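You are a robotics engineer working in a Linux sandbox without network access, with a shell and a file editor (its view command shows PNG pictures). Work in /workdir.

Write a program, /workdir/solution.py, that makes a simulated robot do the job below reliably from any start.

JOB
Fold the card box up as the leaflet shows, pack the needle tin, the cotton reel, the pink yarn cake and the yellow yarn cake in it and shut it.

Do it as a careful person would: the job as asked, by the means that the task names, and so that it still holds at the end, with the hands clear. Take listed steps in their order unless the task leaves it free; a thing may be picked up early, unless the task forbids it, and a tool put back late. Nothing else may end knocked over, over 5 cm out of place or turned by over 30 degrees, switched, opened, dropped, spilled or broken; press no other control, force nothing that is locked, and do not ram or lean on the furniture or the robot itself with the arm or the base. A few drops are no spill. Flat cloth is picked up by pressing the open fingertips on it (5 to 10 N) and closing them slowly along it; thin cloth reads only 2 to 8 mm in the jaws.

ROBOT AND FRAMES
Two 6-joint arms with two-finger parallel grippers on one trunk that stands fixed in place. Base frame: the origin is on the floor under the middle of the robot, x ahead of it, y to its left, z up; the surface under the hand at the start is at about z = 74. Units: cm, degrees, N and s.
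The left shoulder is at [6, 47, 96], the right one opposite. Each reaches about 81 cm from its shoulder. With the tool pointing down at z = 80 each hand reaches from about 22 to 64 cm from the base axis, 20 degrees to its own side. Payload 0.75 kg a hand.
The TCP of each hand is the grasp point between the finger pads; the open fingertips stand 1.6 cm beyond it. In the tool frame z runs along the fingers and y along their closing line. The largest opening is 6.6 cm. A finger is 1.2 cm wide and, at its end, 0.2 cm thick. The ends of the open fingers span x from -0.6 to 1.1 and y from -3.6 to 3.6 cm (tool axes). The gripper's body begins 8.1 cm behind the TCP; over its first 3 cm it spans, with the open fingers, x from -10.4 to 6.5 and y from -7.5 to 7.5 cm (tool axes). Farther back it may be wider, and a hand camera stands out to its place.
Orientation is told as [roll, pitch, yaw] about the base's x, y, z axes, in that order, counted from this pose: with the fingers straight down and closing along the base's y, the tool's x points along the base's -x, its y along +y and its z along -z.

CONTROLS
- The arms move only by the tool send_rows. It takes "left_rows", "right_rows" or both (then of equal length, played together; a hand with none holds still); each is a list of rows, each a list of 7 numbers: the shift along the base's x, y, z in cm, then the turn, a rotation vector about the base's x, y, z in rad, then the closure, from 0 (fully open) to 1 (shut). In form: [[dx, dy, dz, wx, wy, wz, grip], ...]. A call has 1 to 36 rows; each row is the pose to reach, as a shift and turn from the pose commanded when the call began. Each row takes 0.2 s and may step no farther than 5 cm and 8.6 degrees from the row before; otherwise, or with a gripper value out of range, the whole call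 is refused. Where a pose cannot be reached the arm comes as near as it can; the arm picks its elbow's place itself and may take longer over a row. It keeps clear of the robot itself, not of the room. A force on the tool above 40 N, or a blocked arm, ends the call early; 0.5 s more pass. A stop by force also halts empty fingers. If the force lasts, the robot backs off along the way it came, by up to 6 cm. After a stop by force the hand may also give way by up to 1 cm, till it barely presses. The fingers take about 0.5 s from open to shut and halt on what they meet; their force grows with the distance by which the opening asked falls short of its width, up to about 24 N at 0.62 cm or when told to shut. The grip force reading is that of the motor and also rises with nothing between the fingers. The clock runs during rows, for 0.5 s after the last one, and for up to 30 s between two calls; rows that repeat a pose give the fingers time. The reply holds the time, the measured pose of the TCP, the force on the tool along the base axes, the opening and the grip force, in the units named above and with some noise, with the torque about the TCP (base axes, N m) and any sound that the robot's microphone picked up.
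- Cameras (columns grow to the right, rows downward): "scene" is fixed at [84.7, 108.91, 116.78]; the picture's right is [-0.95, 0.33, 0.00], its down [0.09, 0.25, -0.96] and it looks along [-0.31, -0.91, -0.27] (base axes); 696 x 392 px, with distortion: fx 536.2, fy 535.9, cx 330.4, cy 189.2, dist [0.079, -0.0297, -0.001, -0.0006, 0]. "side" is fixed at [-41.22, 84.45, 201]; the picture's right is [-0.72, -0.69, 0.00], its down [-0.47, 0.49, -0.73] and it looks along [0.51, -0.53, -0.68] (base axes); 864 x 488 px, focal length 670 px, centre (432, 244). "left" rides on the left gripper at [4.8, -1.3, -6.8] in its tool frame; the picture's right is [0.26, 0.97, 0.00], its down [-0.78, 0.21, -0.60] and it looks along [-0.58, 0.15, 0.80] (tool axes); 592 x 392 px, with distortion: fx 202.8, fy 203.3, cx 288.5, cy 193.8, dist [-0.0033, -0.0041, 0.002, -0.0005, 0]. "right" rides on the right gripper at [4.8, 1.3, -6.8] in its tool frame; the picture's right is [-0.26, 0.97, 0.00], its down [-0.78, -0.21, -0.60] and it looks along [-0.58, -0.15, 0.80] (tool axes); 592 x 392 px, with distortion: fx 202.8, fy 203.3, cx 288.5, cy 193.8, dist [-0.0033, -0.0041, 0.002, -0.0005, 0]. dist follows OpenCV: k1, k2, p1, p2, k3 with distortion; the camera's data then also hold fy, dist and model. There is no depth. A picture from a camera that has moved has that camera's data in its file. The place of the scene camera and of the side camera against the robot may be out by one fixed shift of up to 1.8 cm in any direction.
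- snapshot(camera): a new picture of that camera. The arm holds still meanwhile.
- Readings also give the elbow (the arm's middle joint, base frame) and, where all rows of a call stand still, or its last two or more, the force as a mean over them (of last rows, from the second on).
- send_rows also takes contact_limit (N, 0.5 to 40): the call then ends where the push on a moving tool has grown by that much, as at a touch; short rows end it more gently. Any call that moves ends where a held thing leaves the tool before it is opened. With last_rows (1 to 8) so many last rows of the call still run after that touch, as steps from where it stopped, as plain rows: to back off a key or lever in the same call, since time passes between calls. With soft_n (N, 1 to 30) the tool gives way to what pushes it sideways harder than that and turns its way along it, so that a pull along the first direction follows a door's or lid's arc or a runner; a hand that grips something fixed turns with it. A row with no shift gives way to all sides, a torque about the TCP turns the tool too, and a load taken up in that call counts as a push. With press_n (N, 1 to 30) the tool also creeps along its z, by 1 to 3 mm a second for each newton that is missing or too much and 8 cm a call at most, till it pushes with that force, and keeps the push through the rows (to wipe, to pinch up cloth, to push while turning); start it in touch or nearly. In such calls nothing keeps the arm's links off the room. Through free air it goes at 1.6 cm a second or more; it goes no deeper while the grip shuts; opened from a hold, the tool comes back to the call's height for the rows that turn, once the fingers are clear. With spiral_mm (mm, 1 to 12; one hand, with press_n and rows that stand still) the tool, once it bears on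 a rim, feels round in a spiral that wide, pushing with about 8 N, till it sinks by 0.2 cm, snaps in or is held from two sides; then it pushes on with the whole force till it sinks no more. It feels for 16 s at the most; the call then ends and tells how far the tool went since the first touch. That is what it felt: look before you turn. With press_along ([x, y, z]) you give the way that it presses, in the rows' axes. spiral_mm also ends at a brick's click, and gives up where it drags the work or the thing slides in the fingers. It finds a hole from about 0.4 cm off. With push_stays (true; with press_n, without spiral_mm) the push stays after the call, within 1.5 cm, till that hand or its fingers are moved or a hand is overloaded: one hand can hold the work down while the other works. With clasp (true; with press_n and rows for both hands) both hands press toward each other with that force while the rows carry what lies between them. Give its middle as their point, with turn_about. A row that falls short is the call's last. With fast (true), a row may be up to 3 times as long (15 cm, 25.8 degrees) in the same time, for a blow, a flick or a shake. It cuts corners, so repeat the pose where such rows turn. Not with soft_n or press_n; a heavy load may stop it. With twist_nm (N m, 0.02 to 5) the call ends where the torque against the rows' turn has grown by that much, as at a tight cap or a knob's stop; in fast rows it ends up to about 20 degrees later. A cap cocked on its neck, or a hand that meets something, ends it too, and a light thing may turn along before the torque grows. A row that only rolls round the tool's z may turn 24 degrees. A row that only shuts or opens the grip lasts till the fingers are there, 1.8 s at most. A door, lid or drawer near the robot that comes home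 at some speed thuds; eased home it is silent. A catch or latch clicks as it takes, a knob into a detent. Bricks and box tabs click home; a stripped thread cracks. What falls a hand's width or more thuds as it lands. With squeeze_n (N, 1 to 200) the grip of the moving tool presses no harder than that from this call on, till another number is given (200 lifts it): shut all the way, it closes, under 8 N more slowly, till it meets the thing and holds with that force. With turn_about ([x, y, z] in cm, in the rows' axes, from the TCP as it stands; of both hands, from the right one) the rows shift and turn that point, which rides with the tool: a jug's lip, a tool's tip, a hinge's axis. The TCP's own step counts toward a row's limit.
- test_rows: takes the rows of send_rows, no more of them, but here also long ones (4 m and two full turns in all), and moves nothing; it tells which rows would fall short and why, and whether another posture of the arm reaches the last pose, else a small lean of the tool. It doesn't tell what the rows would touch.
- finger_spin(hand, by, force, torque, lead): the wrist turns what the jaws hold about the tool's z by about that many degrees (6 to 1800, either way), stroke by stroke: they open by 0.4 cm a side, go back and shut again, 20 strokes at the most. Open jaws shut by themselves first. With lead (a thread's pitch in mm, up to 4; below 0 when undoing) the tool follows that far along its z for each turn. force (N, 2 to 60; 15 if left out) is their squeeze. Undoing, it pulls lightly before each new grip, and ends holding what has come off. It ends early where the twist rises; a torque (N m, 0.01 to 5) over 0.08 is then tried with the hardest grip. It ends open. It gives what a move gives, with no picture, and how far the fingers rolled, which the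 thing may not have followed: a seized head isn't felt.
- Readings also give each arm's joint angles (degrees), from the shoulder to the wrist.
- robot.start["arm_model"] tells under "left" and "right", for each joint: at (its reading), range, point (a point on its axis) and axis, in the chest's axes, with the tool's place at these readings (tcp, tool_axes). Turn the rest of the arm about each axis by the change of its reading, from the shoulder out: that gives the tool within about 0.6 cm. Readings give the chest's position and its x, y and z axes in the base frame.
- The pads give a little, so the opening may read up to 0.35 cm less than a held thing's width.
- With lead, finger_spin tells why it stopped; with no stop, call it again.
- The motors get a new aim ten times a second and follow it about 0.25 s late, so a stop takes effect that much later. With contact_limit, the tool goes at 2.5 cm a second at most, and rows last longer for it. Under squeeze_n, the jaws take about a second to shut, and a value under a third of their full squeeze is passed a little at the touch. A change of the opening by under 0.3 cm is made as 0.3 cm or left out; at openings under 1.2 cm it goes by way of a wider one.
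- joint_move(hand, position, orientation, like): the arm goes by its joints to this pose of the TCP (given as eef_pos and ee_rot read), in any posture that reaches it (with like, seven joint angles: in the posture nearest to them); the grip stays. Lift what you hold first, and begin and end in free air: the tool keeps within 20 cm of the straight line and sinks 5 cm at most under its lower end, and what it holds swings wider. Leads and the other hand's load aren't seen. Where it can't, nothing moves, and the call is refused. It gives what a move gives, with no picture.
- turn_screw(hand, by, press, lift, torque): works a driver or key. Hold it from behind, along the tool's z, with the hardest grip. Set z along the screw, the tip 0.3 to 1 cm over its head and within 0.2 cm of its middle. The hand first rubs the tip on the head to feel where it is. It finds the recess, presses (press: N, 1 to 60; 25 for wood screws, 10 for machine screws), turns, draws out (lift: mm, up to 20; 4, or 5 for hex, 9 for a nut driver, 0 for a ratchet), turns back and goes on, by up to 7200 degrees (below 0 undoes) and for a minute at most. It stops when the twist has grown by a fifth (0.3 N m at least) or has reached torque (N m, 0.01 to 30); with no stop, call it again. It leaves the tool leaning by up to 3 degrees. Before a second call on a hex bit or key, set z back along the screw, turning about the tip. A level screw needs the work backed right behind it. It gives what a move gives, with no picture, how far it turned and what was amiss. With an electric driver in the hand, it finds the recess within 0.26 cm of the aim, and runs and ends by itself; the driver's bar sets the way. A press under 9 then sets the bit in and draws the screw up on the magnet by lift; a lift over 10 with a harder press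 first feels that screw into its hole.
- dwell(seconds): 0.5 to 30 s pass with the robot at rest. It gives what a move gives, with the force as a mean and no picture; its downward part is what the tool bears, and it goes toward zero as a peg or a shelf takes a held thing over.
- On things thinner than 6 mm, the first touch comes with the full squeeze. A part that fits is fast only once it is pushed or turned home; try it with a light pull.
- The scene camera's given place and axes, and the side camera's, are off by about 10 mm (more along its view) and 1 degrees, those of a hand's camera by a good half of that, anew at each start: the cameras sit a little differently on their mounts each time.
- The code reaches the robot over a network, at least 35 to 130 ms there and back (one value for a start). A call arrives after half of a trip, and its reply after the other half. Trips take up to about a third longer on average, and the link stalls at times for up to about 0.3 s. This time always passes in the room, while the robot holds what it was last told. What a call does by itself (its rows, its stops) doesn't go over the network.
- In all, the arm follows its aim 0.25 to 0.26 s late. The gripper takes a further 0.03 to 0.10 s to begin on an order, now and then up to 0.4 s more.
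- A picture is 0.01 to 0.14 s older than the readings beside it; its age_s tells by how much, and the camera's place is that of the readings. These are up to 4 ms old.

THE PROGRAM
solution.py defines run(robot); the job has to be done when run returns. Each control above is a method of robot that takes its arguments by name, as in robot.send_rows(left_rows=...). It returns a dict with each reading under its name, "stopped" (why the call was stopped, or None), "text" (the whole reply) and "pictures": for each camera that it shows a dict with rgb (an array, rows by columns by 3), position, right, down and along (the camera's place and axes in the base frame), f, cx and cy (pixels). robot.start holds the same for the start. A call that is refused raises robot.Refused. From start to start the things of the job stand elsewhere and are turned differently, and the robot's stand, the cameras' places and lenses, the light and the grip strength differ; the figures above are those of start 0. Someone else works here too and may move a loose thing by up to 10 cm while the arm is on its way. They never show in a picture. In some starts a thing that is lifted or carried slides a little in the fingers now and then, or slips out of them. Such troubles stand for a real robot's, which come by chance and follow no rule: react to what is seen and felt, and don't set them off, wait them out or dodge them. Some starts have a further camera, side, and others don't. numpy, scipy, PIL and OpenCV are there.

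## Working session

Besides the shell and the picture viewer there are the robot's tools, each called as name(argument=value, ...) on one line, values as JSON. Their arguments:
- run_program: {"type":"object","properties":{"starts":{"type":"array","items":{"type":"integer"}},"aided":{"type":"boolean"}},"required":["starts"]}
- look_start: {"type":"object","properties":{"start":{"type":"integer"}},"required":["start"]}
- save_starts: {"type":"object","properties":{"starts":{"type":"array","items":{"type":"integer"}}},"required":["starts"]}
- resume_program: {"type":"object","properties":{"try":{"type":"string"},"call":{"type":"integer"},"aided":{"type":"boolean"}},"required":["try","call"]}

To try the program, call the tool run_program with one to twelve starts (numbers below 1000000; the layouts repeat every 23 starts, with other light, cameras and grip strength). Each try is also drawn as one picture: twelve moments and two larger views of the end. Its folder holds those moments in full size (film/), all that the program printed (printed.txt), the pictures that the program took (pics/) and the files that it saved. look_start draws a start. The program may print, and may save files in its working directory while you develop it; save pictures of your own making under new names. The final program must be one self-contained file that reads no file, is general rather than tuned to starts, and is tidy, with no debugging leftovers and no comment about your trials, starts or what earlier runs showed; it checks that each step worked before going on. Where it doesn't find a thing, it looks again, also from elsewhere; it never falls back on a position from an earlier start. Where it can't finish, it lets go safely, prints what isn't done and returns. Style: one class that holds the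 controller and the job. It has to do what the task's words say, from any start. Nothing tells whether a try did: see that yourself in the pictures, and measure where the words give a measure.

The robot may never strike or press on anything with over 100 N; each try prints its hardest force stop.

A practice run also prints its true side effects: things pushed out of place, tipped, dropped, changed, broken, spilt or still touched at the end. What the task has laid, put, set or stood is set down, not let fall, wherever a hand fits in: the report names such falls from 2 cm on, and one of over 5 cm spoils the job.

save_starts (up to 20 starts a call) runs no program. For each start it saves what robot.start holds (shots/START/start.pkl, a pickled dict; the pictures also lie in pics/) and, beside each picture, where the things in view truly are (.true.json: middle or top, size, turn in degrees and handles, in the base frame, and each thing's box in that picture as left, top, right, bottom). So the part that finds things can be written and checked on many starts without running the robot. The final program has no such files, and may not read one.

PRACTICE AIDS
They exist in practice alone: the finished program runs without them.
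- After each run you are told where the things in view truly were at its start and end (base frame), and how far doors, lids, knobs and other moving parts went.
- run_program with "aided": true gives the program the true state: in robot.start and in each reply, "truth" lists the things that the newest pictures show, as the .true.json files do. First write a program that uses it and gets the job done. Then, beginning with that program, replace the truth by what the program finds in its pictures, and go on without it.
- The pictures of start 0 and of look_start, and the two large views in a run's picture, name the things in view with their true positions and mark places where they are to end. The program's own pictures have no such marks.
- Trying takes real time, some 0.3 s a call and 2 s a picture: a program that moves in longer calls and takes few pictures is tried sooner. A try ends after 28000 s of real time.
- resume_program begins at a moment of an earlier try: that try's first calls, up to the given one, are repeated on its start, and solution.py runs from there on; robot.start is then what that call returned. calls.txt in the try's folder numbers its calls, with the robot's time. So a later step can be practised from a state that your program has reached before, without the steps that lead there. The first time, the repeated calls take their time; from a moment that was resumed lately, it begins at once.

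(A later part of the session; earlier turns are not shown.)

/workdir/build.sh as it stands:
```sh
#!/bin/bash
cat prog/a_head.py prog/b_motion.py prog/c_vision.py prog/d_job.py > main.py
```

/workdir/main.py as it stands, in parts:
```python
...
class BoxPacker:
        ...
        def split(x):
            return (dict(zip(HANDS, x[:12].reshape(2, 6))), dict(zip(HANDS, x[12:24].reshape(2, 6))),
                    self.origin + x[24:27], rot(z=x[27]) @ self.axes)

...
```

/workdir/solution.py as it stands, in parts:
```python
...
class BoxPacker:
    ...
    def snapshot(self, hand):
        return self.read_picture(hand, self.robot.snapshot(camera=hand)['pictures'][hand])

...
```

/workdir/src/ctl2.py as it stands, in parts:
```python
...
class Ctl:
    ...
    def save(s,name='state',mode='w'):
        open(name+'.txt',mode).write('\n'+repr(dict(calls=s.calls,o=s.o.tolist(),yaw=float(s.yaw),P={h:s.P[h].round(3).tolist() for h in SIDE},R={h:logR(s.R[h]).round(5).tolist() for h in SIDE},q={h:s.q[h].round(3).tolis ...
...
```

```bash
cd /workdir && cp solution.py solution_095.py && ls runs/095_start110 runs/095_start110/pics | head -80; grep -n "" runs/095_start110/calls.txt | sed -n '470,640p' | cut -c1-170
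```

```text
runs/095_start110:
calls.txt
film
film.png
pics
printed.txt
solution.py

runs/095_start110/pics:
000_left.json
000_left.png
000_right.json
000_right.png
000_scene.json
000_scene.png
000_side.json
000_side.png
007_left.json
007_left.png
010_left.json
010_left.png
012_left.json
012_left.png
015_left.json
015_left.png
017_left.json
017_left.png
020_left.json
020_left.png
022_left.json
022_left.png
025_left.json
025_left.png
028_right.json
028_right.png
031_right.json
031_right.png
033_right.json
033_right.png
036_right.json
036_right.png
038_right.json
038_right.png
041_right.json
041_right.png
043_right.json
043_right.png
046_right.json
046_right.png
051_left.json
051_left.png
065_left.json
065_left.png
080_right.json
080_right.png
095_right.json
095_right.png
119_right.json
119_right.png
141_right.json
141_right.png
143_right.json
143_right.png
156_right.json
156_right.png
178_right.json
178_right.png
194_right.json
194_right.png
196_right.json
196_right.png
209_right.json
209_right.png
221_right.json
221_right.png
223_right.json
223_right.png
232_right.json
232_right.png
236_left.json
470:470 937.6 s send_rows
471:471 938.8 s send_rows
472:472 942.1 s send_rows
473:473 944.3 s send_rows
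474:474 944.3 s snapshot
475:475 946.0 s send_rows
476:476 946.1 s snapshot
477:477 950.6 s send_rows
478:478 953.8 s send_rows
479:479 954.9 s send_rows
480:480 961.5 s send_rows
481:481 965.4 s send_rows
482:482 968.0 s send_rows
483:483 971.2 s send_rows
484:484 974.5 s send_rows
485:485 977.1 s send_rows
486:486 979.3 s send_rows
487:487 980.9 s send_rows
488:488 982.8 s send_rows
489:489 985.2 s send_rows
490:490 1000.7 s dwell
491:491 1002.9 s send_rows
492:492 1004.4 s send_rows
493:493 1005.2 s send_rows
494:494 1008.5 s send_rows
495:495 1009.3 s send_rows
496:496 1011.5 s send_rows
497:497 1011.5 s snapshot
498:498 1012.8 s send_rows
499:499 1017.4 s send_rows
500:500 1018.7 s send_rows
501:501 1022.3 s send_rows
502:502 1023.5 s send_rows
503:503 1029.4 s send_rows
504:504 1032.6 s send_rows
505:505 1036.0 s send_rows
506:506 1038.5 s send_rows
507:507 1040.7 s send_rows
508:508 1042.3 s send_rows
509:509 1044.2 s send_rows
510:510 1046.6 s send_rows
511:511 1062.1 s dwell
512:512 1064.3 s send_rows
513:513 1065.8 s send_rows
514:514 1066.6 s send_rows
515:515 1070.0 s send_rows
516:516 1070.7 s send_rows
517:517 1072.9 s send_rows
518:518 1072.9 s snapshot
519:519 1074.3 s send_rows
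520:520 1075.7 s send_rows
521:521 1076.8 s send_rows
522:522 1081.0 s send_rows
523:523 1083.4 s send_rows
524:524 1084.7 s send_rows
525:525 1086.1 s send_rows
526:526 1087.2 s send_rows
527:527 1088.6 s send_rows
528:528 1090.9 s send_rows
529:529 1094.5 s send_rows
530:530 1095.7 s send_rows
531:531 1097.4 s send_rows
532:532 1097.5 s snapshot
533:533 1098.8 s send_rows
534:534 1103.1 s send_rows
535:535 1106.7 s send_rows
536:536 1107.8 s send_rows
537:537 1113.8 s send_rows
538:538 1117.0 s send_rows
539:539 1120.3 s send_rows
540:540 1122.9 s send_rows
541:541 1125.0 s send_rows
542:542 1126.6 s send_rows
543:543 1128.6 s send_rows
544:544 1131.0 s send_rows
545:545 1146.5 s dwell
546:546 1148.7 s send_rows
547:547 1150.2 s send_rows
548:548 1151.0 s send_rows
549:549 1154.3 s send_rows
550:550 1155.1 s send_rows
551:551 1157.2 s send_rows
552:552 1157.3 s snapshot
553:553 1158.6 s send_rows
554:554 1163.0 s send_rows
555:555 1164.1 s send_rows
556:556 1167.7 s send_rows
557:557 1168.8 s send_rows
558:558 1174.8 s send_rows
559:559 1178.0 s send_rows
560:560 1181.3 s send_rows
561:561 1183.9 s send_rows
562:562 1186.1 s send_rows
563:563 1187.6 s send_rows
564:564 1189.6 s send_rows
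565:565 1192.0 s send_rows
566:566 1207.5 s dwell
567:567 1209.8 s send_rows
568:568 1211.3 s send_rows
569:569 1212.1 s send_rows
570:570 1215.4 s send_rows
571:571 1216.2 s send_rows
572:572 1218.3 s send_rows
573:573 1218.4 s snapshot
574:574 1219.7 s send_rows
575:575 1224.2 s send_rows
576:576 1225.4 s send_rows
577:577 1229.0 s send_rows
578:578 1230.1 s send_rows
579:579 1236.1 s send_rows
580:580 1239.3 s send_rows
581:581 1242.6 s send_rows
582:582 1245.2 s send_rows
583:583 1247.3 s send_rows
584:584 1248.9 s send_rows
585:585 1250.9 s send_rows
586:586 1253.2 s send_rows
587:587 1268.8 s dwell
588:588 1270.9 s send_rows
589:589 1272.5 s send_rows
590:590 1273.3 s send_rows
591:591 1276.7 s send_rows
592:592 1277.5 s send_rows
593:593 1279.6 s send_rows
594:594 1279.7 s snapshot
595:595 1281.0 s send_rows
596:596 1282.5 s send_rows
597:597 1283.7 s send_rows
598:598 1287.8 s send_rows
599:599 1290.2 s send_rows
600:600 1291.8 s send_rows
601:601 1293.1 s send_rows
602:602 1294.3 s send_rows
603:603 1295.6 s send_rows
604:604 1298.0 s send_rows
605:605 1301.5 s send_rows
606:606 1302.7 s send_rows
607:607 1304.5 s send_rows
608:608 1304.5 s snapshot
609:609 1305.8 s send_rows
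610:610 1310.2 s send_rows
611:611 1313.9 s send_rows
612:612 1315.1 s send_rows
613:613 1321.1 s send_rows
614:614 1324.2 s send_rows
615:615 1327.6 s send_rows
616:616 1330.2 s send_rows
617:617 1332.3 s send_rows
618:618 1333.9 s send_rows
619:619 1335.8 s send_rows
620:620 1338.2 s send_rows
621:621 1353.7 s dwell
622:622 1355.9 s send_rows
623:623 1357.4 s send_rows
624:624 1358.2 s send_rows
625:625 1361.5 s send_rows
626:626 1362.3 s send_rows
627:627 1364.4 s send_rows
628:628 1364.5 s snapshot
629:629 1366.0 s send_rows
630:630 1366.7 s send_rows
631:631 1368.0 s send_rows
632:632 1368.9 s send_rows
```

View /workdir/runs/095_start110/film.png

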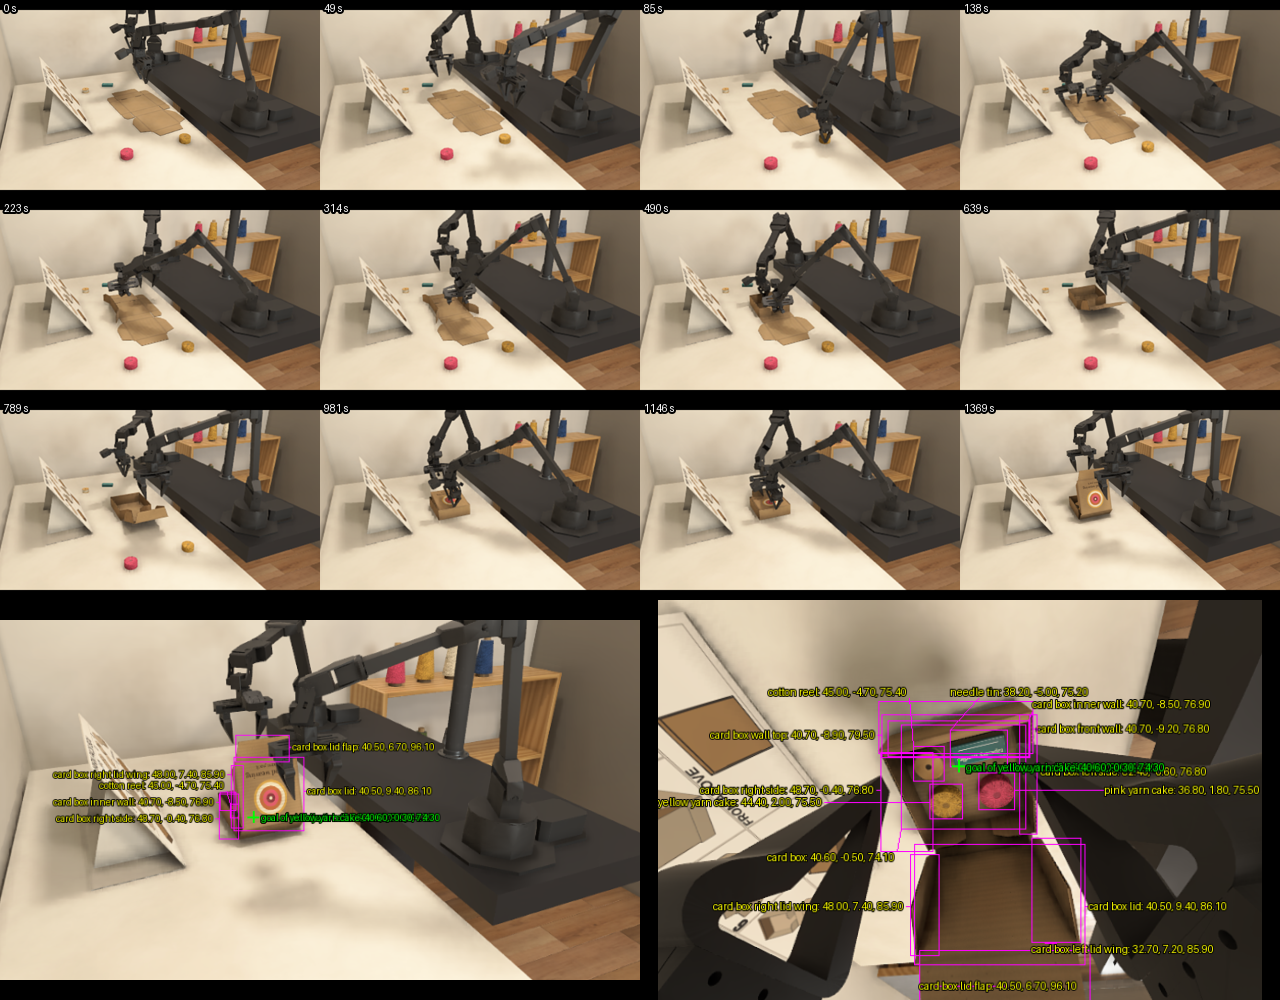

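```bash
cd /workdir && ls runs/095_start110/pics | grep png | tr '\n' ' '; cat mkdev.sh; cat dev.py; python3 - <<'E'
from PIL import Image
import glob
fs=sorted(glob.glob('runs/095_start110/pics/*.png'))
fs=[f for f in fs if int(f.split('/')[-1][:3])>=380][:16]
ims=[Image.open(f).resize((444,294)) for f in fs]
from PIL import ImageDraw
m=Image.new('RGB',(444*4,294*4))
for i,(im,f) in enumerate(zip(ims,fs)):
    ImageDraw.Draw(im).text((4,4),f.split('/')[-1],fill=(255,0,0)); m.paste(im,(444*(i%4),294*(i//4)))
m.save('v/m.png')
E
```

```text
000_left.png 000_right.png 000_scene.png 000_side.png 007_left.png 010_left.png 012_left.png 015_left.png 017_left.png 020_left.png 022_left.png 025_left.png 028_right.png 031_right.png 033_right.png 036_right.png 038_right.png 041_right.png 043_right.png 046_right.png 051_left.png 065_left.png 080_right.png 095_right.png 119_right.png 141_right.png 143_right.png 156_right.png 178_right.png 194_right.png 196_right.png 209_right.png 221_right.png 223_right.png 232_right.png 236_left.png 248_left.png 250_left.png 259_left.png 263_right.png 276_right.png 279_right.png 302_right.png 308_left.png 312_right.png 322_right.png 338_left.png 340_left.png 345_left.png 362_left.png 369_left.png 379_left.png 385_left.png 401_left.png 407_left.png 412_left.png 425_left.png 431_right.png 442_right.png 445_right.png 456_right.png 458_right.png 461_right.png 473_right.png 475_right.png 478_left.png 490_right.png 494_left.png 498_left.png 511_right.png 513_right.png 516_left.png 530_right.png 532_right.png 554_right.png 576_right.png 591_right.png 612_right.png 634_right.png 656_right.png 670_right.png 691_right.png #!/bin/bash
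# usage: mkdev.sh [python settings] [run step]   e.g. mkdev.sh "LAST_STEP=4" 079_start5 3
./build.sh; cat main.py dev.py > solution.py; echo "$1" >> solution.py
if [ -n "$2" ]; then l=$(grep "^$3 " runs/$2*/states.txt | tail -1); echo "RESUME=($3,'$(echo $l | cut -d' ' -f3)')" >> solution.py; echo "resume at call $(echo $l | cut -d' ' -f2) of $(ls -d runs/$2*)"; fi
python3 -m py_compile solution.py


# ---- development harness ----
import base64, pickle, sys, time, traceback
np.set_printoptions(precision=2, suppress=True, linewidth=220)
KEYS = {'front wall': 'front wall', 'wall top': 'wall top', 'inner wall': 'inner wall', 'back wall': 'back wall', 'lid': 'lid', 'flap': 'lid flap'}
def short(n): return n if isinstance(n, str) else f'{n[0]}{n[1]:+d}'
class Proxy:
    def __init__(s, robot, dev):
        s.r, s.dev, s.Refused, s.start, s.n = robot, dev, robot.Refused, robot.start, 0
    def __getattr__(s, k):
        def call(**kw):
            s.n += 1
            try: rep = getattr(s.r, k)(**kw)
            except s.Refused as e:
                s.dev.log(f'REFUSED {k} {e}'); raise
            s.dev.take(rep); s.last = rep
            return rep
        return call
class Dev(BoxPacker):
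    def __init__(s, robot):
        s.T, s.shown, s.f, s.nv, s.t = {}, {}, open('log.txt', 'w'), 0, 0
        super().__init__(Proxy(robot, s)); s.take(robot.start); s.first = 0
    def take(s, rep):
        for t in rep.get('truth') or []: s.T[t['name']] = t
        s.t = rep.get('time_s', s.t)
    def log(s, *a, show=False):
        print(f'[{s.robot.n} {s.t:.0f}s]', *a, file=s.f, flush=True)
        if show: print(f'[{s.robot.n}]', *a)
    def tname(s, n):
        if isinstance(n, str): return 'card box ' + KEYS.get(n, n)
        side = 'right' if n[1] * s.mirror > 0 else 'left'
        return f"card box {side} {'lid wing' if n[0] == 'wing' else n[0]}"
    def true_angles(s): return {n: s.T[s.tname(n)]['now'] for n in PANELS if 'now' in s.T.get(s.tname(n), {})}
    def box_error(s):
        b = s.T.get('card box')
        if not b: return f'box {s.origin} {heading(s.axes[0] * vec(1, -s.mirror, 1)):.1f}'
        yaw = heading(s.axes[:, 0] * s.mirror)
        return f"box {s.origin} err {s.origin[:2] - b['centre'][:2]} yaw {yaw:.1f} err {wrapped(yaw - b['yaw']):.1f}"
    def where(s, depth=2):
        f, tag = sys._getframe(depth), []
        while f and len(tag) < 2:
            if f.f_code.co_name not in ('move', 'go', 'work_front', 'play', 'note', 'anchor'): tag.append(f'{f.f_code.co_name}:{f.f_lineno}')
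            f = f.f_back
        return '<'.join(tag)
    def note(s, reply):
        super().note(reply)
        now = {n: v for n, v in s.true_angles().items() if abs(v - s.shown.get(n, 0)) >= 1}; s.shown.update(now)
        x = ''
        for h in HANDS:
            t, a = s.tip(h), s.aim(h)
            if t[2] < 14 or np.linalg.norm(t - a.tip) > 0.6: x += f" {h[0].upper()}{t.round(1)} d{(t - a.tip).round(1)} F{(vec(*reply[h + '_force']) @ s.axes).round(0)} o{s.gap(h)}"
        s.log(s.where(), x, ' '.join(f'{short(n)}={v}' for n, v in now.items()), ' '.join(re.findall('heard: [^.]*', reply['text'])),
              f"STOP {reply['stopped']}" if reply['stopped'] else '', 'REACH ' + reply['text'][:300] if 'out of reach' in reply['text'] else '')
    def commands(s, hand, targets):
        J = np.array([t[0] for t in targets])
        if np.abs(J[:, 3]).max() > 100 or (np.abs(J[:, 3]).max() > 70 and J[:, 4].min() < 33): s.log('WRIST', s.where(3), hand, 'j4', J[:, 3].min().round(), J[:, 3].max().round(), 'j5', J[:, 4].min().round(), J[:, 4].max().round(), 'now', s.joints(hand).round())
        return super().commands(hand, targets)
    def snapshot(s, hand):
        pic = s.robot.snapshot(camera=hand)['pictures'][hand]; s.nv += 1
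        with open(f'view{s.robot.n:03d}.pkl', 'wb') as f:
            pickle.dump(dict(hand=hand, pic={**pic, 'rgb': cv2.imencode('.png', pic['rgb'])[1]}, state=s.state(), truth=dict(s.T), where=s.where()), f)
        return s.read_picture(hand, pic)
    def state(s):
        return {k: v for k, v in s.__dict__.items() if k not in ('robot', 'surveyed', 'f', 'T', 'shown', 'first', 'readings')} | {
            'calls': s.robot.n, 'readings': {k: v for k, v in s.readings.items() if k not in ('pictures', 'truth', 'text')}}
    def fit_box(s, *a, **kw):
        fit = super().fit_box(*a, **kw); s.lastfit = s.__dict__.get('lastfit', [])[-1:] + [fit]; return fit
    def match_box(s, view, steady, panels, hinges, guesses):
        ok = super().match_box(view, steady, panels, hinges, guesses); fits = s.__dict__.pop('lastfit'); fit = ([f for f in fits if f.origin is s.origin] or fits)[-1]; T = s.true_angles()
        s.log(f'LOOK ok={ok} share {fit.share:.2f} n={len(fit.points)} sig {fit.sigma[[0, 1, 5]]}', s.box_error(),
              ' '.join(f"{short(n)} {fit.angles[n]:.0f}±{g:.1f}/{T.get(n)}" for n, g in zip(hinges, fit.sigma[6:])))
        return ok
    def find_blank(s, views):
        t = time.process_time(); ok = super().find_blank(views); s.__dict__.pop('lastfit', None)
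        s.log('BLANK', ok, s.mirror, s.box_error(), s.offsets, s.mounts, 'edge', s.table_edge, f'cpu {time.process_time() - t:.0f}'); return ok
    def calibrate(s, fits, fingers):
        e = super().calibrate(fits, fingers); s.log(f'CAL {e:.2f} fits', [(f.view.hand[0], len(f.points)) for f in fits]); return e
    def find_thing(s, view, name, *a, **kw):
        r = super().find_thing(view, name, *a, **kw); t = s.T.get(name)
        if r or 'find_things' not in s.where(): s.log('THING', name, [(p.round(1), round(e, 2)) for p, e in r], t and (t['centre'], t['yaw']))
        return r
    def back_off(s):
        s.log('MISHAP', ' | '.join(f'{f.name}:{f.lineno}' for f in traceback.extract_tb(sys.exc_info()[2])), sys.exc_info()[1], show=True)
        s.mishaps = getattr(s, 'mishaps', 0) + 1
        super().back_off()
        if s.mishaps > MAX_MISHAPS: raise Enough
    def steps(s):
        def wrap(i, name, step):
            def f():
                if i > LAST_STEP: raise Enough
                s.log(f'STEP {i} {name}'); step(); s.__dict__.pop('lastfit', None)
                with open('states.txt', 'a') as g: print(i + 1, s.robot.n, base64.b64encode(pickle.dumps(s.state())).decode(), file=g)
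                s.log(f'DONE {i} {name}', s.box_error(), ' '.join(f'{short(n)}={v}' for n, v in s.true_angles().items() if abs(v) > 3))
            return name, f
        return [wrap(i, *st) for i, st in enumerate(super().steps())][s.first:]
class Enough(Exception): pass
MAX_MISHAPS, LAST_STEP, RESUME, FRESH = 6, 99, None, False
def run(robot):
    d = Dev(robot)
    if RESUME:
        st = pickle.loads(base64.b64decode(RESUME[1])); d.first = RESUME[0]; d.robot.n = st.pop('calls')
        if 'left_joint angles' in robot.start: st.pop('readings')
        d.__dict__.update(st)
        if FRESH:
            d.start_from_readings(); d.opening = {h: d.gap(h) for h in HANDS}
    try: d.run()
    except Enough: print('enough')
    except Exception:
        d.log('CRASH', traceback.format_exc(), show=True)
    print(f't={d.t:.0f}', ' '.join(f'{short(n)}={v}' for n, v in d.true_angles().items() if abs(v) > 3))
```

View /workdir/v/m.png

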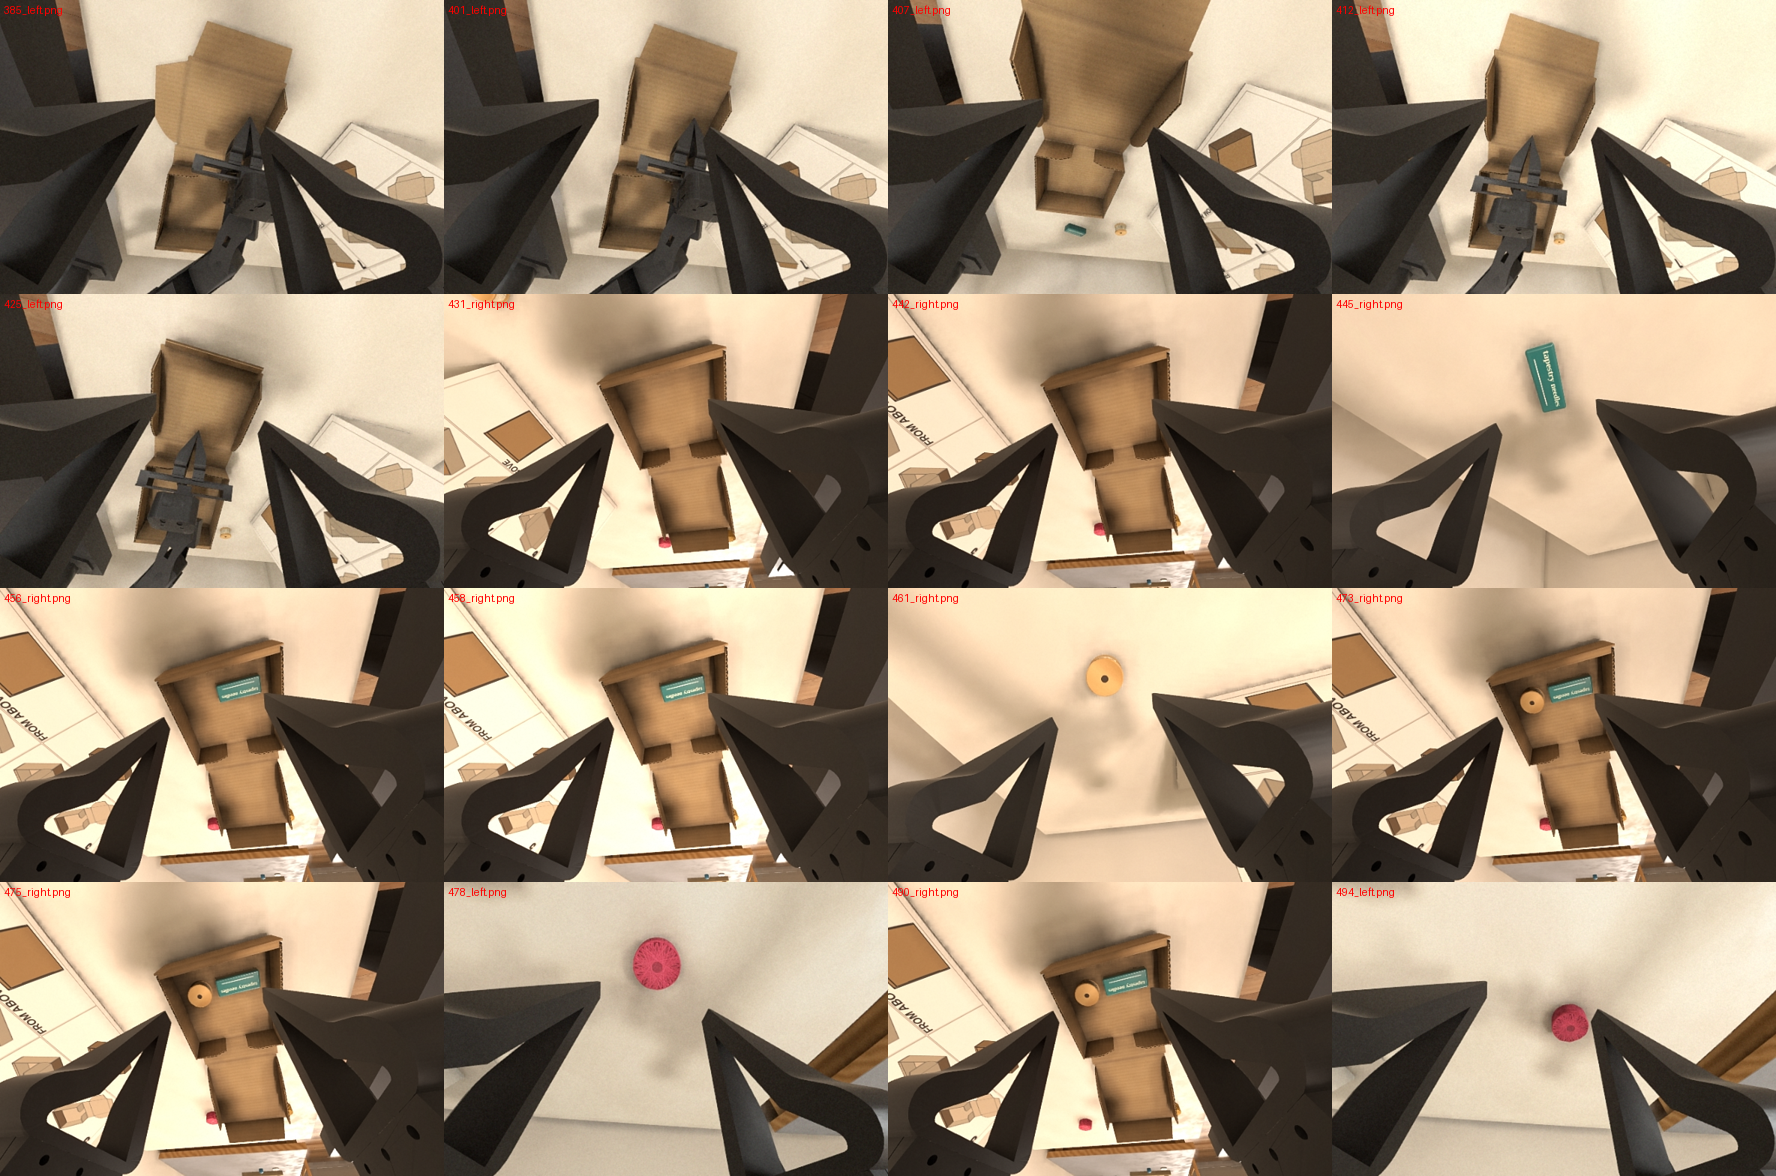

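```bash
cd /workdir && python3 - <<'E'
from PIL import Image, ImageDraw
import glob
fs=sorted(glob.glob('runs/095_start110/pics/*.png'))
fs=[f for f in fs if int(f.split('/')[-1][:3])>=530][:9]
ims=[Image.open(f).resize((444,294)) for f in fs]
m=Image.new('RGB',(444*3,294*3))
for i,(im,f) in enumerate(zip(ims,fs)):
    ImageDraw.Draw(im).text((4,4),f.split('/')[-1],fill=(255,0,0)); m.paste(im,(444*(i%3),294*(i//3)))
m.save('v/m.png')
E
./mkdev.sh "MAX_MISHAPS=8"
```

```text
(no output)
```

View /workdir/v/m.png

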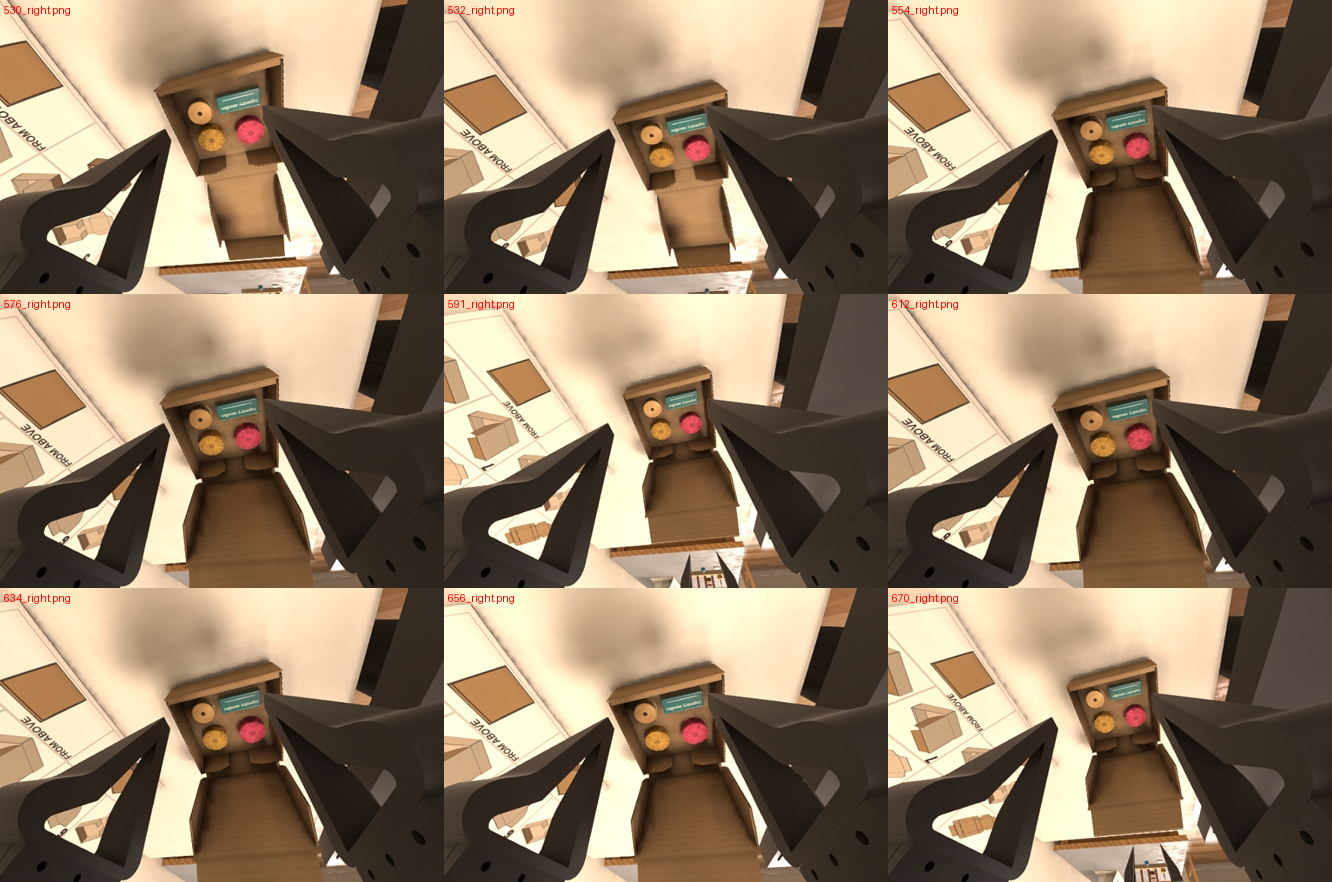

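run_program(starts=[110], aided=true)

```text
start 110: the program ran to its end; ended at 999 s after 492 calls; force stops 0; side effects: none; picture: runs/096_start110/film.png
truly, at the start (base frame, cm): card box middle [34.1, -6.0, 74.1], turned 7.0 degrees; needle tin middle [43.1, -38.1, 74.9], turned -24.0 degrees; card box inside top [34.0, -5.9, 74.3], turned 7.0 degrees; cotton reel middle [57.8, -33.6, 75.1], turned -144.0 degrees; pink yarn cake middle [53.7, 36.9, 75.2], turned -73.0 degrees; yellow yarn cake middle [28.3, 36.7, 75.2], turned 173.0 degrees; card box right lid wing middle [41.2, 17.4, 74.1], turned to 0.0 degrees (shut 90.0, open 0.0); card box lid middle [31.5, 16.0, 74.1], turned to 0.0 degrees (shut 90.0, open 0.0); card box right back ear middle [43.5, 6.4, 74.1], turned to 0.0 degrees (shut 90.0, open 0.0); card box back wall middle [32.8, 5.2, 74.1], turned to -0.0 degrees (shut 90.0, open 0.0); card box lid flap middle [30.4, 26.2, 74.1], turned to 0.0 degrees (shut 90.0, open 0.0); card box left lid wing middle [21.8, 15.2, 74.1], turned to 0.0 degrees (shut 90.0, open 0.0); card box front wall middle [35.3, -17.3, 74.1], turned to -0.0 degrees (shut 90.0, open 0.0); card box wall top middle [35.7, -20.2, 74.1], turned to -0.0 degrees (shut 90.0, open 0.0); card box left front ear middle [24.6, -18.4, 74.1], turned to -0.0 degrees (shut 90.0, open 0.0); card box inner wall middle [36.0, -23.2, 74.1], turned to -0.0 degrees (shut 90.0, open 0.0)
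truly, at the end (base frame, cm): card box middle [40.1, -0.1, 74.1], turned 0.0 degrees; needle tin middle [37.4, -3.8, 75.2], turned 0.0 degrees; card box inside top [40.1, 0.1, 74.3], turned 0.0 degrees; pink yarn cake middle [36.8, 2.3, 75.5], turned -62.0 degrees; yellow yarn cake middle [43.6, 2.4, 75.5], turned -175.0 degrees; card box wall top middle [40.1, -8.4, 79.5], turned to 86.2 degrees (shut 90.0, open 0.0); card box front wall middle [40.1, -8.8, 76.8], turned to 89.5 degrees (shut 90.0, open 0.0); card box inner wall middle [40.1, -8.0, 76.9], turned to 93.0 degrees (shut 90.0, open 0.0); card box lid flap middle [40.1, -7.6, 77.2], turned to 87.2 degrees (shut 90.0, open 0.0); card box left front ear middle [34.9, -8.4, 76.8], turned to 89.6 degrees (shut 90.0, open 0.0); card box lid middle [40.0, 0.6, 79.4], turned to 92.6 degrees (shut 90.0, open 0.0); card box back wall middle [40.0, 8.7, 76.8], turned to 87.6 degrees (shut 90.0, open 0.0); card box left back ear middle [34.8, 8.3, 76.8], turned to 89.5 degrees (shut 90.0, open 0.0); card box right back ear middle [45.2, 8.3, 76.8], turned to 89.5 degrees (shut 90.0, open 0.0); card box left lid wing middle [32.5, 0.3, 77.4], turned to 93.2 degrees (shut 90.0, open 0.0); card box right lid wing middle [47.6, 0.3, 77.4], turned to 93.6 degrees (shut 90.0, open 0.0)
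truly, parts that move: card box right lid wing turns from 90 (shut) to 0 (open) degrees: 0 at the start, 0 to 158.6 on the way, 93.6 at the end; card box lid turns from 90 (shut) to 0 (open) degrees: 0 at the start, -1.6 to 92.6 on the way, 92.6 at the end; card box right back ear turns from 90 (shut) to 0 (open) degrees: 0 at the start, -52.8 to 155.5 on the way, 89.5 at the end; card box back wall turns from 90 (shut) to 0 (open) degrees: -0 at the start, -0.5 to 90.5 on the way, 87.6 at the end; card box lid flap turns from 90 (shut) to 0 (open) degrees: 0 at the start, 0 to 128.5 on the way, 87.2 at the end; card box left lid wing turns from 90 (shut) to 0 (open) degrees: 0 at the start, 0 to 157.5 on the way, 93.2 at the end; card box front wall turns from 90 (shut) to 0 (open) degrees: -0 at the start, -0.1 to 90.5 on the way, 89.5 at the end; card box wall top turns from 90 (shut) to 0 (open) degrees: -0 at the start, -0 to 98.2 on the way, 86.2 at the end
[45] MISHAP until:782 | put_aside:908 | pick_up:1378 the pink yarn cake is not between the fingers
The box is folded, packed and shut.
t=999 front wall=89.5 wall top=86.2 inner wall=93.0 back wall=87.6 lid=92.6 flap=87.2 side+1=90.8 front ear+1=89.6 back ear+1=89.5 wing+1=93.6 side-1=89.9 front ear-1=89.6 back ear-1=89.5 wing-1=93.2
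```

```bash
cd /workdir && ./mkdev.sh "MAX_MISHAPS=8;FRESH=True" 096_start110 16; sed -n '/STEP 16/,$p' runs/096_start110/log.txt | cut -c1-230
```

```text
resume at call 468 of runs/096_start110
[468 930s] STEP 16 shut the lid
[469 932s] travel:374<look:602     
[470 932s] LOOK ok=True share 0.87 n=156 sig [0.03 0.03 0.12] box [39.67 -0.18 73.92] err [-0.43 -0.58] yaw -0.0 err -1.0 back wall 25±2.3/24.7 lid -2±3.3/-1.4
[471 936s] travel:374<tuck:1448  L[ 0.1 32.9  4.1] d[ 0.1 -0.1  0.1] F[-6.  1.  4.] o0.0    
[472 940s] travel:374<tuck:1450  L[ 0.2 32.9  4. ] d[ 0.2 -0.1 -0. ] F[-2.  1.  2.] o0.0 R[  0.1 -12.1   6. ] d[ 0.1 -0.1  0. ] F[-5. -4.  4.] o4.03    
[473 941s] tuck:1451<act:1469  L[ 0.2 32.9  4. ] d[ 0.2 -0.1 -0. ] F[-1.  1.  1.] o0.0 R[ 0.1 -9.   3.7] d[ 0.1 -0.   0.2] F[-5. -5.  4.] o4.03    
[474 947s] tuck:1453<act:1469  R[ 0.1 -9.   3.6] d[ 0.1 -0.   0.1] F[-4. -3.  4.] o4.03 lid=7.1   
[475 951s] tuck:1455<act:1469  L[0.1 6.7 8.7] d[ 0.1 -0.3  0.4] F[ 1. -1.  6.] o6.48 R[ 0.2 -9.   3.6] d[ 0.2 -0.   0.1] F[-3. -2.  5.] o4.03 back wall=90.5 lid=39.9   
[476 954s] tuck:1459<act:1469  L[0.4 6.3 6.4] d[0.4 0.4 0.2] F[-8. 10.  3.] o6.45 R[ 0.2 -9.   3.6] d[ 0.2 -0.   0.1] F[-3. -4.  4.] o4.03 lid=66.9   
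[477 957s] tuck:1461<act:1469  L[0.3 6.1 6.4] d[0.3 0.2 0.2] F[-6.  6.  2.] o6.45 R[ 0.1 -9.6 11. ] d[ 0.1 -0.   0. ] F[-7. -5.  3.] o4.03    
[478 960s] tuck:1462<act:1469  L[0.3 6.  6.5] d[0.3 0.1 0.3] F[-5.  7.  3.] o6.48 R[ 0.4 -7.2  8.3] d[ 0.4 -0.3  0. ] F[-7. -7.  4.] o4.03 flap=109.6   
[479 963s] tuck:1463<act:1469  L[0.2 5.9 6. ] d[0.2 0.1 0.4] F[-7.  9.  3.] o6.45 R[ 0.2 -7.6  6.4] d[ 0.2 -0.2 -0.1] F[1. 1. 4.] o4.03 lid=74.1 flap=107.9   
[480 965s] tuck:1464<act:1469  L[0.3 5.8 6. ] d[0.3 0.1 0.4] F[-5.  8.  4.] o6.45 R[  0.3 -14.1  10.1] d[ 0.3 -0.1  0.1] F[ 7.  4. -7.] o4.03 flap=97.3   
[481 966s] act:1473<until:782  L[0.3 5.7 5.1] d[0.3 0.1 0.3] F[-7. 10.  4.] o6.45 R[  0.2 -14.1  10. ] d[ 0.2 -0.1  0. ] F[ 6.  4. -7.] o4.03 lid=88.4 flap=91.7   
[482 968s] act:1475<until:782  L[0.3 5.7 5.1] d[0.3 0.1 0.3] F[-7.  9.  3.] o6.45 R[-0.  -5.9  9.3] d[-0.   0.1  0.3] F[-7. -7.  2.] o4.03    
[483 971s] act:1476<until:782  L[0.2 5.5 5. ] d[ 0.2 -0.   0.2] F[-7.  7.  2.] o6.45 R[ 0.  -6.2  5.3] d[ 0.  -0.2 -0.2] F[1. 2. 6.] o4.03 lid=91.9 flap=88.4   
[484 986s] wait:360<act:1477  L[0.1 5.5 4.9] d[ 0.1 -0.1  0.1] F[-2.  5.  2.] o6.48 R[-0.  -6.2  5.3] d[-0.  -0.2 -0.2] F[1. 0. 5.] o4.03    
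[485 989s] act:1478<until:782  L[-0.1  7.5  7.9] d[-0.1 -0.   0.1] F[  9. -11.  -4.] o6.45 R[-0.  -6.2  5.3] d[-0.  -0.2 -0.2] F[1. 0. 6.] o4.03    
[486 990s] act:1479<until:782  L[-0.1  7.6  7.9] d[-0.1  0.   0.1] F[ 8. -9. -4.] o6.45 R[ 0.  -5.9  8.1] d[0.  0.1 0.1] F[ 0. -1. -7.] o4.03 back wall=87.6 flap=87.2   
[487 991s] travel:371<stand_by:382  L[-0.   7.5  9.2] d[-0.  -0.1  0.2] F[ 1. -1. -6.] o6.45 R[ 0.1 -5.9  8.2] d[0.1 0.1 0.2] F[ 0. -1. -6.] o4.03    
[488 994s] travel:374<stand_by:382  R[ 0.1 -5.8  8.3] d[0.1 0.2 0.3] F[ 0.  1. -5.] o4.03    
[489 995s] travel:371<look:602  R[ 0.1 -5.9  9.1] d[0.1 0.1 0.1] F[-0.  0. -7.] o4.03    
[490 997s] travel:374<look:602     
[491 997s] LOOK ok=True share 0.88 n=150 sig [0.03 0.05 0.28] box [39.67 -0.68 73.92] err [-0.43 -0.58] yaw -0.7 err -0.7 back wall 84±0.8/87.6 lid 91±1.0/92.6
[492 999s] travel:374<stand_by:382     
[492 999s] DONE 16 shut the lid box [39.67 -0.68 73.92] err [-0.43 -0.58] yaw -0.7 err -0.7 front wall=89.5 wall top=86.2 inner wall=93.0 back wall=87.6 lid=92.6 flap=87.2 side+1=90.8 front ear+1=89.6 back ear+1=89.5 wing+1=93.6 s
```

resume_program(try="095_start110", call=474, aided=true)

```text
start 110: the program ran to its end; ended at 1014 s after 26 calls; force stops 0; side effects: none; picture: runs/097_start110/film.png
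truly, at the start (base frame, cm): card box middle [34.1, -6.0, 74.1], turned 7.0 degrees; needle tin middle [43.1, -38.1, 74.9], turned -24.0 degrees; card box inside top [34.0, -5.9, 74.3], turned 7.0 degrees; cotton reel middle [57.8, -33.6, 75.1], turned -144.0 degrees; pink yarn cake middle [53.7, 36.9, 75.2], turned -73.0 degrees; yellow yarn cake middle [28.3, 36.7, 75.2], turned 173.0 degrees; card box right lid wing middle [41.2, 17.4, 74.1], turned to 0.0 degrees (shut 90.0, open 0.0); card box lid middle [31.5, 16.0, 74.1], turned to 0.0 degrees (shut 90.0, open 0.0); card box right back ear middle [43.5, 6.4, 74.1], turned to 0.0 degrees (shut 90.0, open 0.0); card box back wall middle [32.8, 5.2, 74.1], turned to -0.0 degrees (shut 90.0, open 0.0); card box lid flap middle [30.4, 26.2, 74.1], turned to 0.0 degrees (shut 90.0, open 0.0); card box left lid wing middle [21.8, 15.2, 74.1], turned to 0.0 degrees (shut 90.0, open 0.0); card box front wall middle [35.3, -17.3, 74.1], turned to -0.0 degrees (shut 90.0, open 0.0); card box wall top middle [35.7, -20.2, 74.1], turned to -0.0 degrees (shut 90.0, open 0.0); card box left front ear middle [24.6, -18.4, 74.1], turned to -0.0 degrees (shut 90.0, open 0.0); card box inner wall middle [36.0, -23.2, 74.1], turned to -0.0 degrees (shut 90.0, open 0.0)
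truly, at the end (base frame, cm): card box middle [39.9, 0.0, 74.1], turned 0.0 degrees; needle tin middle [37.5, -3.5, 75.2], turned 1.0 degrees; card box inside top [39.9, 0.1, 74.3], turned 0.0 degrees; pink yarn cake middle [36.4, 2.6, 75.5], turned -72.0 degrees; yellow yarn cake middle [43.6, 2.5, 75.5], turned -176.0 degrees; card box wall top middle [40.0, -8.4, 79.5], turned to 85.6 degrees (shut 90.0, open 0.0); card box front wall middle [40.0, -8.7, 76.8], turned to 89.5 degrees (shut 90.0, open 0.0); card box inner wall middle [40.0, -8.0, 76.9], turned to 93.6 degrees (shut 90.0, open 0.0); card box lid flap middle [40.0, -7.6, 77.1], turned to 87.0 degrees (shut 90.0, open 0.0); card box left front ear middle [34.8, -8.4, 76.8], turned to 89.6 degrees (shut 90.0, open 0.0); card box right front ear middle [45.2, -8.4, 76.8], turned to 89.6 degrees (shut 90.0, open 0.0); card box lid middle [39.9, 0.7, 79.4], turned to 92.7 degrees (shut 90.0, open 0.0); card box back wall middle [39.9, 8.7, 76.8], turned to 87.7 degrees (shut 90.0, open 0.0); card box left back ear middle [34.7, 8.3, 76.8], turned to 89.7 degrees (shut 90.0, open 0.0); card box right back ear middle [45.1, 8.3, 76.8], turned to 89.6 degrees (shut 90.0, open 0.0); card box left lid wing middle [32.4, 0.3, 77.3], turned to 93.0 degrees (shut 90.0, open 0.0)
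truly, parts that move: card box right lid wing turns from 90 (shut) to 0 (open) degrees: 0 at the start, 0 to 160.9 on the way, 95.2 at the end; card box lid turns from 90 (shut) to 0 (open) degrees: 0 at the start, -1.5 to 92.7 on the way, 92.7 at the end; card box right back ear turns from 90 (shut) to 0 (open) degrees: 0 at the start, -52.9 to 155.3 on the way, 89.6 at the end; card box back wall turns from 90 (shut) to 0 (open) degrees: -0 at the start, -0.5 to 90.5 on the way, 87.7 at the end; card box lid flap turns from 90 (shut) to 0 (open) degrees: 0 at the start, 0 to 129.3 on the way, 87 at the end; card box left lid wing turns from 90 (shut) to 0 (open) degrees: 0 at the start, 0 to 157.3 on the way, 93 at the end; card box front wall turns from 90 (shut) to 0 (open) degrees: -0 at the start, -0.1 to 90.5 on the way, 89.5 at the end; card box wall top turns from 90 (shut) to 0 (open) degrees: -0 at the start, -0 to 97.6 on the way, 85.6 at the end
The box is folded, packed and shut.
t=1014 front wall=89.5 wall top=85.6 inner wall=93.6 back wall=87.7 lid=92.7 flap=87.0 side+1=90.5 front ear+1=89.6 back ear+1=89.6 wing+1=95.2 side-1=89.9 front ear-1=89.6 back ear-1=89.7 wing-1=93.0
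```

```bash
cd /workdir && cat > probe.py <<'E'
def run(robot):
    r = robot.start
    T = {t['name']: t for t in r.get('truth') or []}
    for k in ('scene', 'side', 'left', 'right'):
        try:
            r2 = robot.snapshot(camera=k)
            T.update({t['name']: t for t in r2.get('truth') or []})
        except Exception as e:
            print(e)
    print({k: r.get(k) for k in ('left_eef_pos', 'left_ee_rot', 'right_eef_pos', 'right_ee_rot', 'left_force', 'right_force')})
    print([(k[9:], t.get('now'), t.get('centre')) for k, t in T.items() if any(w in k for w in ('lid', 'back wall', 'side')) or k == 'card box'])
E
cp probe.py solution.py
```

```text
(no output)
```

resume_program(try="095_start110", call=485, aided=true)

```text
start 110: the program ran to its end; ended at 977 s after 4 calls; force stops 0; side effects: pack lid is still touched; pack flap is still touched; picture: runs/098_start110/film.png
truly, at the start (base frame, cm): card box middle [34.1, -6.0, 74.1], turned 7.0 degrees; needle tin middle [43.1, -38.1, 74.9], turned -24.0 degrees; card box inside top [34.0, -5.9, 74.3], turned 7.0 degrees; cotton reel middle [57.8, -33.6, 75.1], turned -144.0 degrees; pink yarn cake middle [53.7, 36.9, 75.2], turned -73.0 degrees; yellow yarn cake middle [28.3, 36.7, 75.2], turned 173.0 degrees; card box right lid wing middle [41.2, 17.4, 74.1], turned to 0.0 degrees (shut 90.0, open 0.0); card box lid middle [31.5, 16.0, 74.1], turned to 0.0 degrees (shut 90.0, open 0.0); card box right back ear middle [43.5, 6.4, 74.1], turned to 0.0 degrees (shut 90.0, open 0.0); card box back wall middle [32.8, 5.2, 74.1], turned to -0.0 degrees (shut 90.0, open 0.0); card box lid flap middle [30.4, 26.2, 74.1], turned to 0.0 degrees (shut 90.0,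 open 0.0); card box left lid wing middle [21.8, 15.2, 74.1], turned to 0.0 degrees (shut 90.0, open 0.0); card box front wall middle [35.3, -17.3, 74.1], turned to -0.0 degrees (shut 90.0, open 0.0); card box wall top middle [35.7, -20.2, 74.1], turned to -0.0 degrees (shut 90.0, open 0.0); card box left front ear middle [24.6, -18.4, 74.1], turned to -0.0 degrees (shut 90.0, open 0.0); card box inner wall middle [36.0, -23.2, 74.1], turned to -0.0 degrees (shut 90.0, open 0.0)
truly, at the end (base frame, cm): card box middle [40.7, 0.3, 74.1], turned 0.0 degrees; card box wall top middle [40.7, -8.1, 79.5], turned to 85.5 degrees (shut 90.0, open 0.0); card box lid flap middle [40.7, -6.7, 83.6], turned to 98.6 degrees (shut 90.0, open 0.0); card box inner wall middle [40.7, -7.7, 76.9], turned to 93.7 degrees (shut 90.0, open 0.0); card box front wall middle [40.7, -8.4, 76.8], turned to 89.5 degrees (shut 90.0, open 0.0); card box lid middle [40.7, 1.3, 82.6], turned to 66.7 degrees (shut 90.0, open 0.0); card box back wall middle [40.7, 8.9, 76.8], turned to 90.6 degrees (shut 90.0, open 0.0); card box right back ear middle [45.9, 8.4, 76.8], turned to 93.1 degrees (shut 90.0, open 0.0); card box left back ear middle [35.4, 8.4, 76.8], turned to 93.1 degrees (shut 90.0, open 0.0); card box right lid wing middle [48.2, 0.2, 80.8], turned to 95.2 degrees (shut 90.0, open 0.0); card box left lid wing middle [33.1, 0.2, 80.8], turned to 93.0 degrees (shut 90.0, open 0.0); card box right side middle [48.8, 0.3, 76.8], turned to 90.5 degrees (shut 90.0, open 0.0); card box left side middle [32.5, 0.3, 76.8], turned to 89.9 degrees (shut 90.0, open 0.0); box leaflet middle [72.9, -4.6, 87.3], turned -88.0 degrees
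truly, parts that move: card box right lid wing turns from 90 (shut) to 0 (open) degrees: 0 at the start, 0 to 95.3 on the way, 95.2 at the end; card box lid turns from 90 (shut) to 0 (open) degrees: 0 at the start, -1.3 to 66.7 on the way, 66.7 at the end; card box right back ear turns from 90 (shut) to 0 (open) degrees: 0 at the start, 0 to 93.1 on the way, 93.1 at the end; card box back wall turns from 90 (shut) to 0 (open) degrees: -0 at the start, -0 to 90.6 on the way, 90.6 at the end; card box lid flap turns from 90 (shut) to 0 (open) degrees: 0 at the start, 0 to 102.5 on the way, 98.6 at the end; card box left lid wing turns from 90 (shut) to 0 (open) degrees: 0 at the start, 0 to 93.1 on the way, 93 at the end; card box front wall turns from 90 (shut) to 0 (open) degrees: -0 at the start, -0 to 90.5 on the way, 89.5 at the end; card box wall top turns from 90 (shut) to 0 (open) degrees: -0 at the start, -0 to 86 on the way, 85.5 at the end
{'left_eef_pos': [41.35, 6.6, 82.6], 'left_ee_rot': [-23.7, 0.5, 2.8], 'right_eef_pos': [41.52, -9.15, 81.87], 'right_ee_rot': [-4.1, -55.7, 90.3], 'left_force': [-7.8, 11.0, 11.5], 'right_force': [0.7, 0.2, 2.8]}
[('', None, [40.7, 0.3, 74.1]), ('inside', None, None), ('lid flap', 98.6, [40.7, -6.7, 83.6]), ('lid', 66.7, [40.7, 1.3, 82.6]), ('back wall', 90.6, [40.7, 8.9, 76.8]), ('right lid wing', 95.2, [48.2, 0.2, 80.8]), ('left lid wing', 93.0, [33.1, 0.2, 80.8]), ('right side', 90.5, [48.8, 0.3, 76.8]), ('left side', 89.9, [32.5, 0.3, 76.8])]
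```

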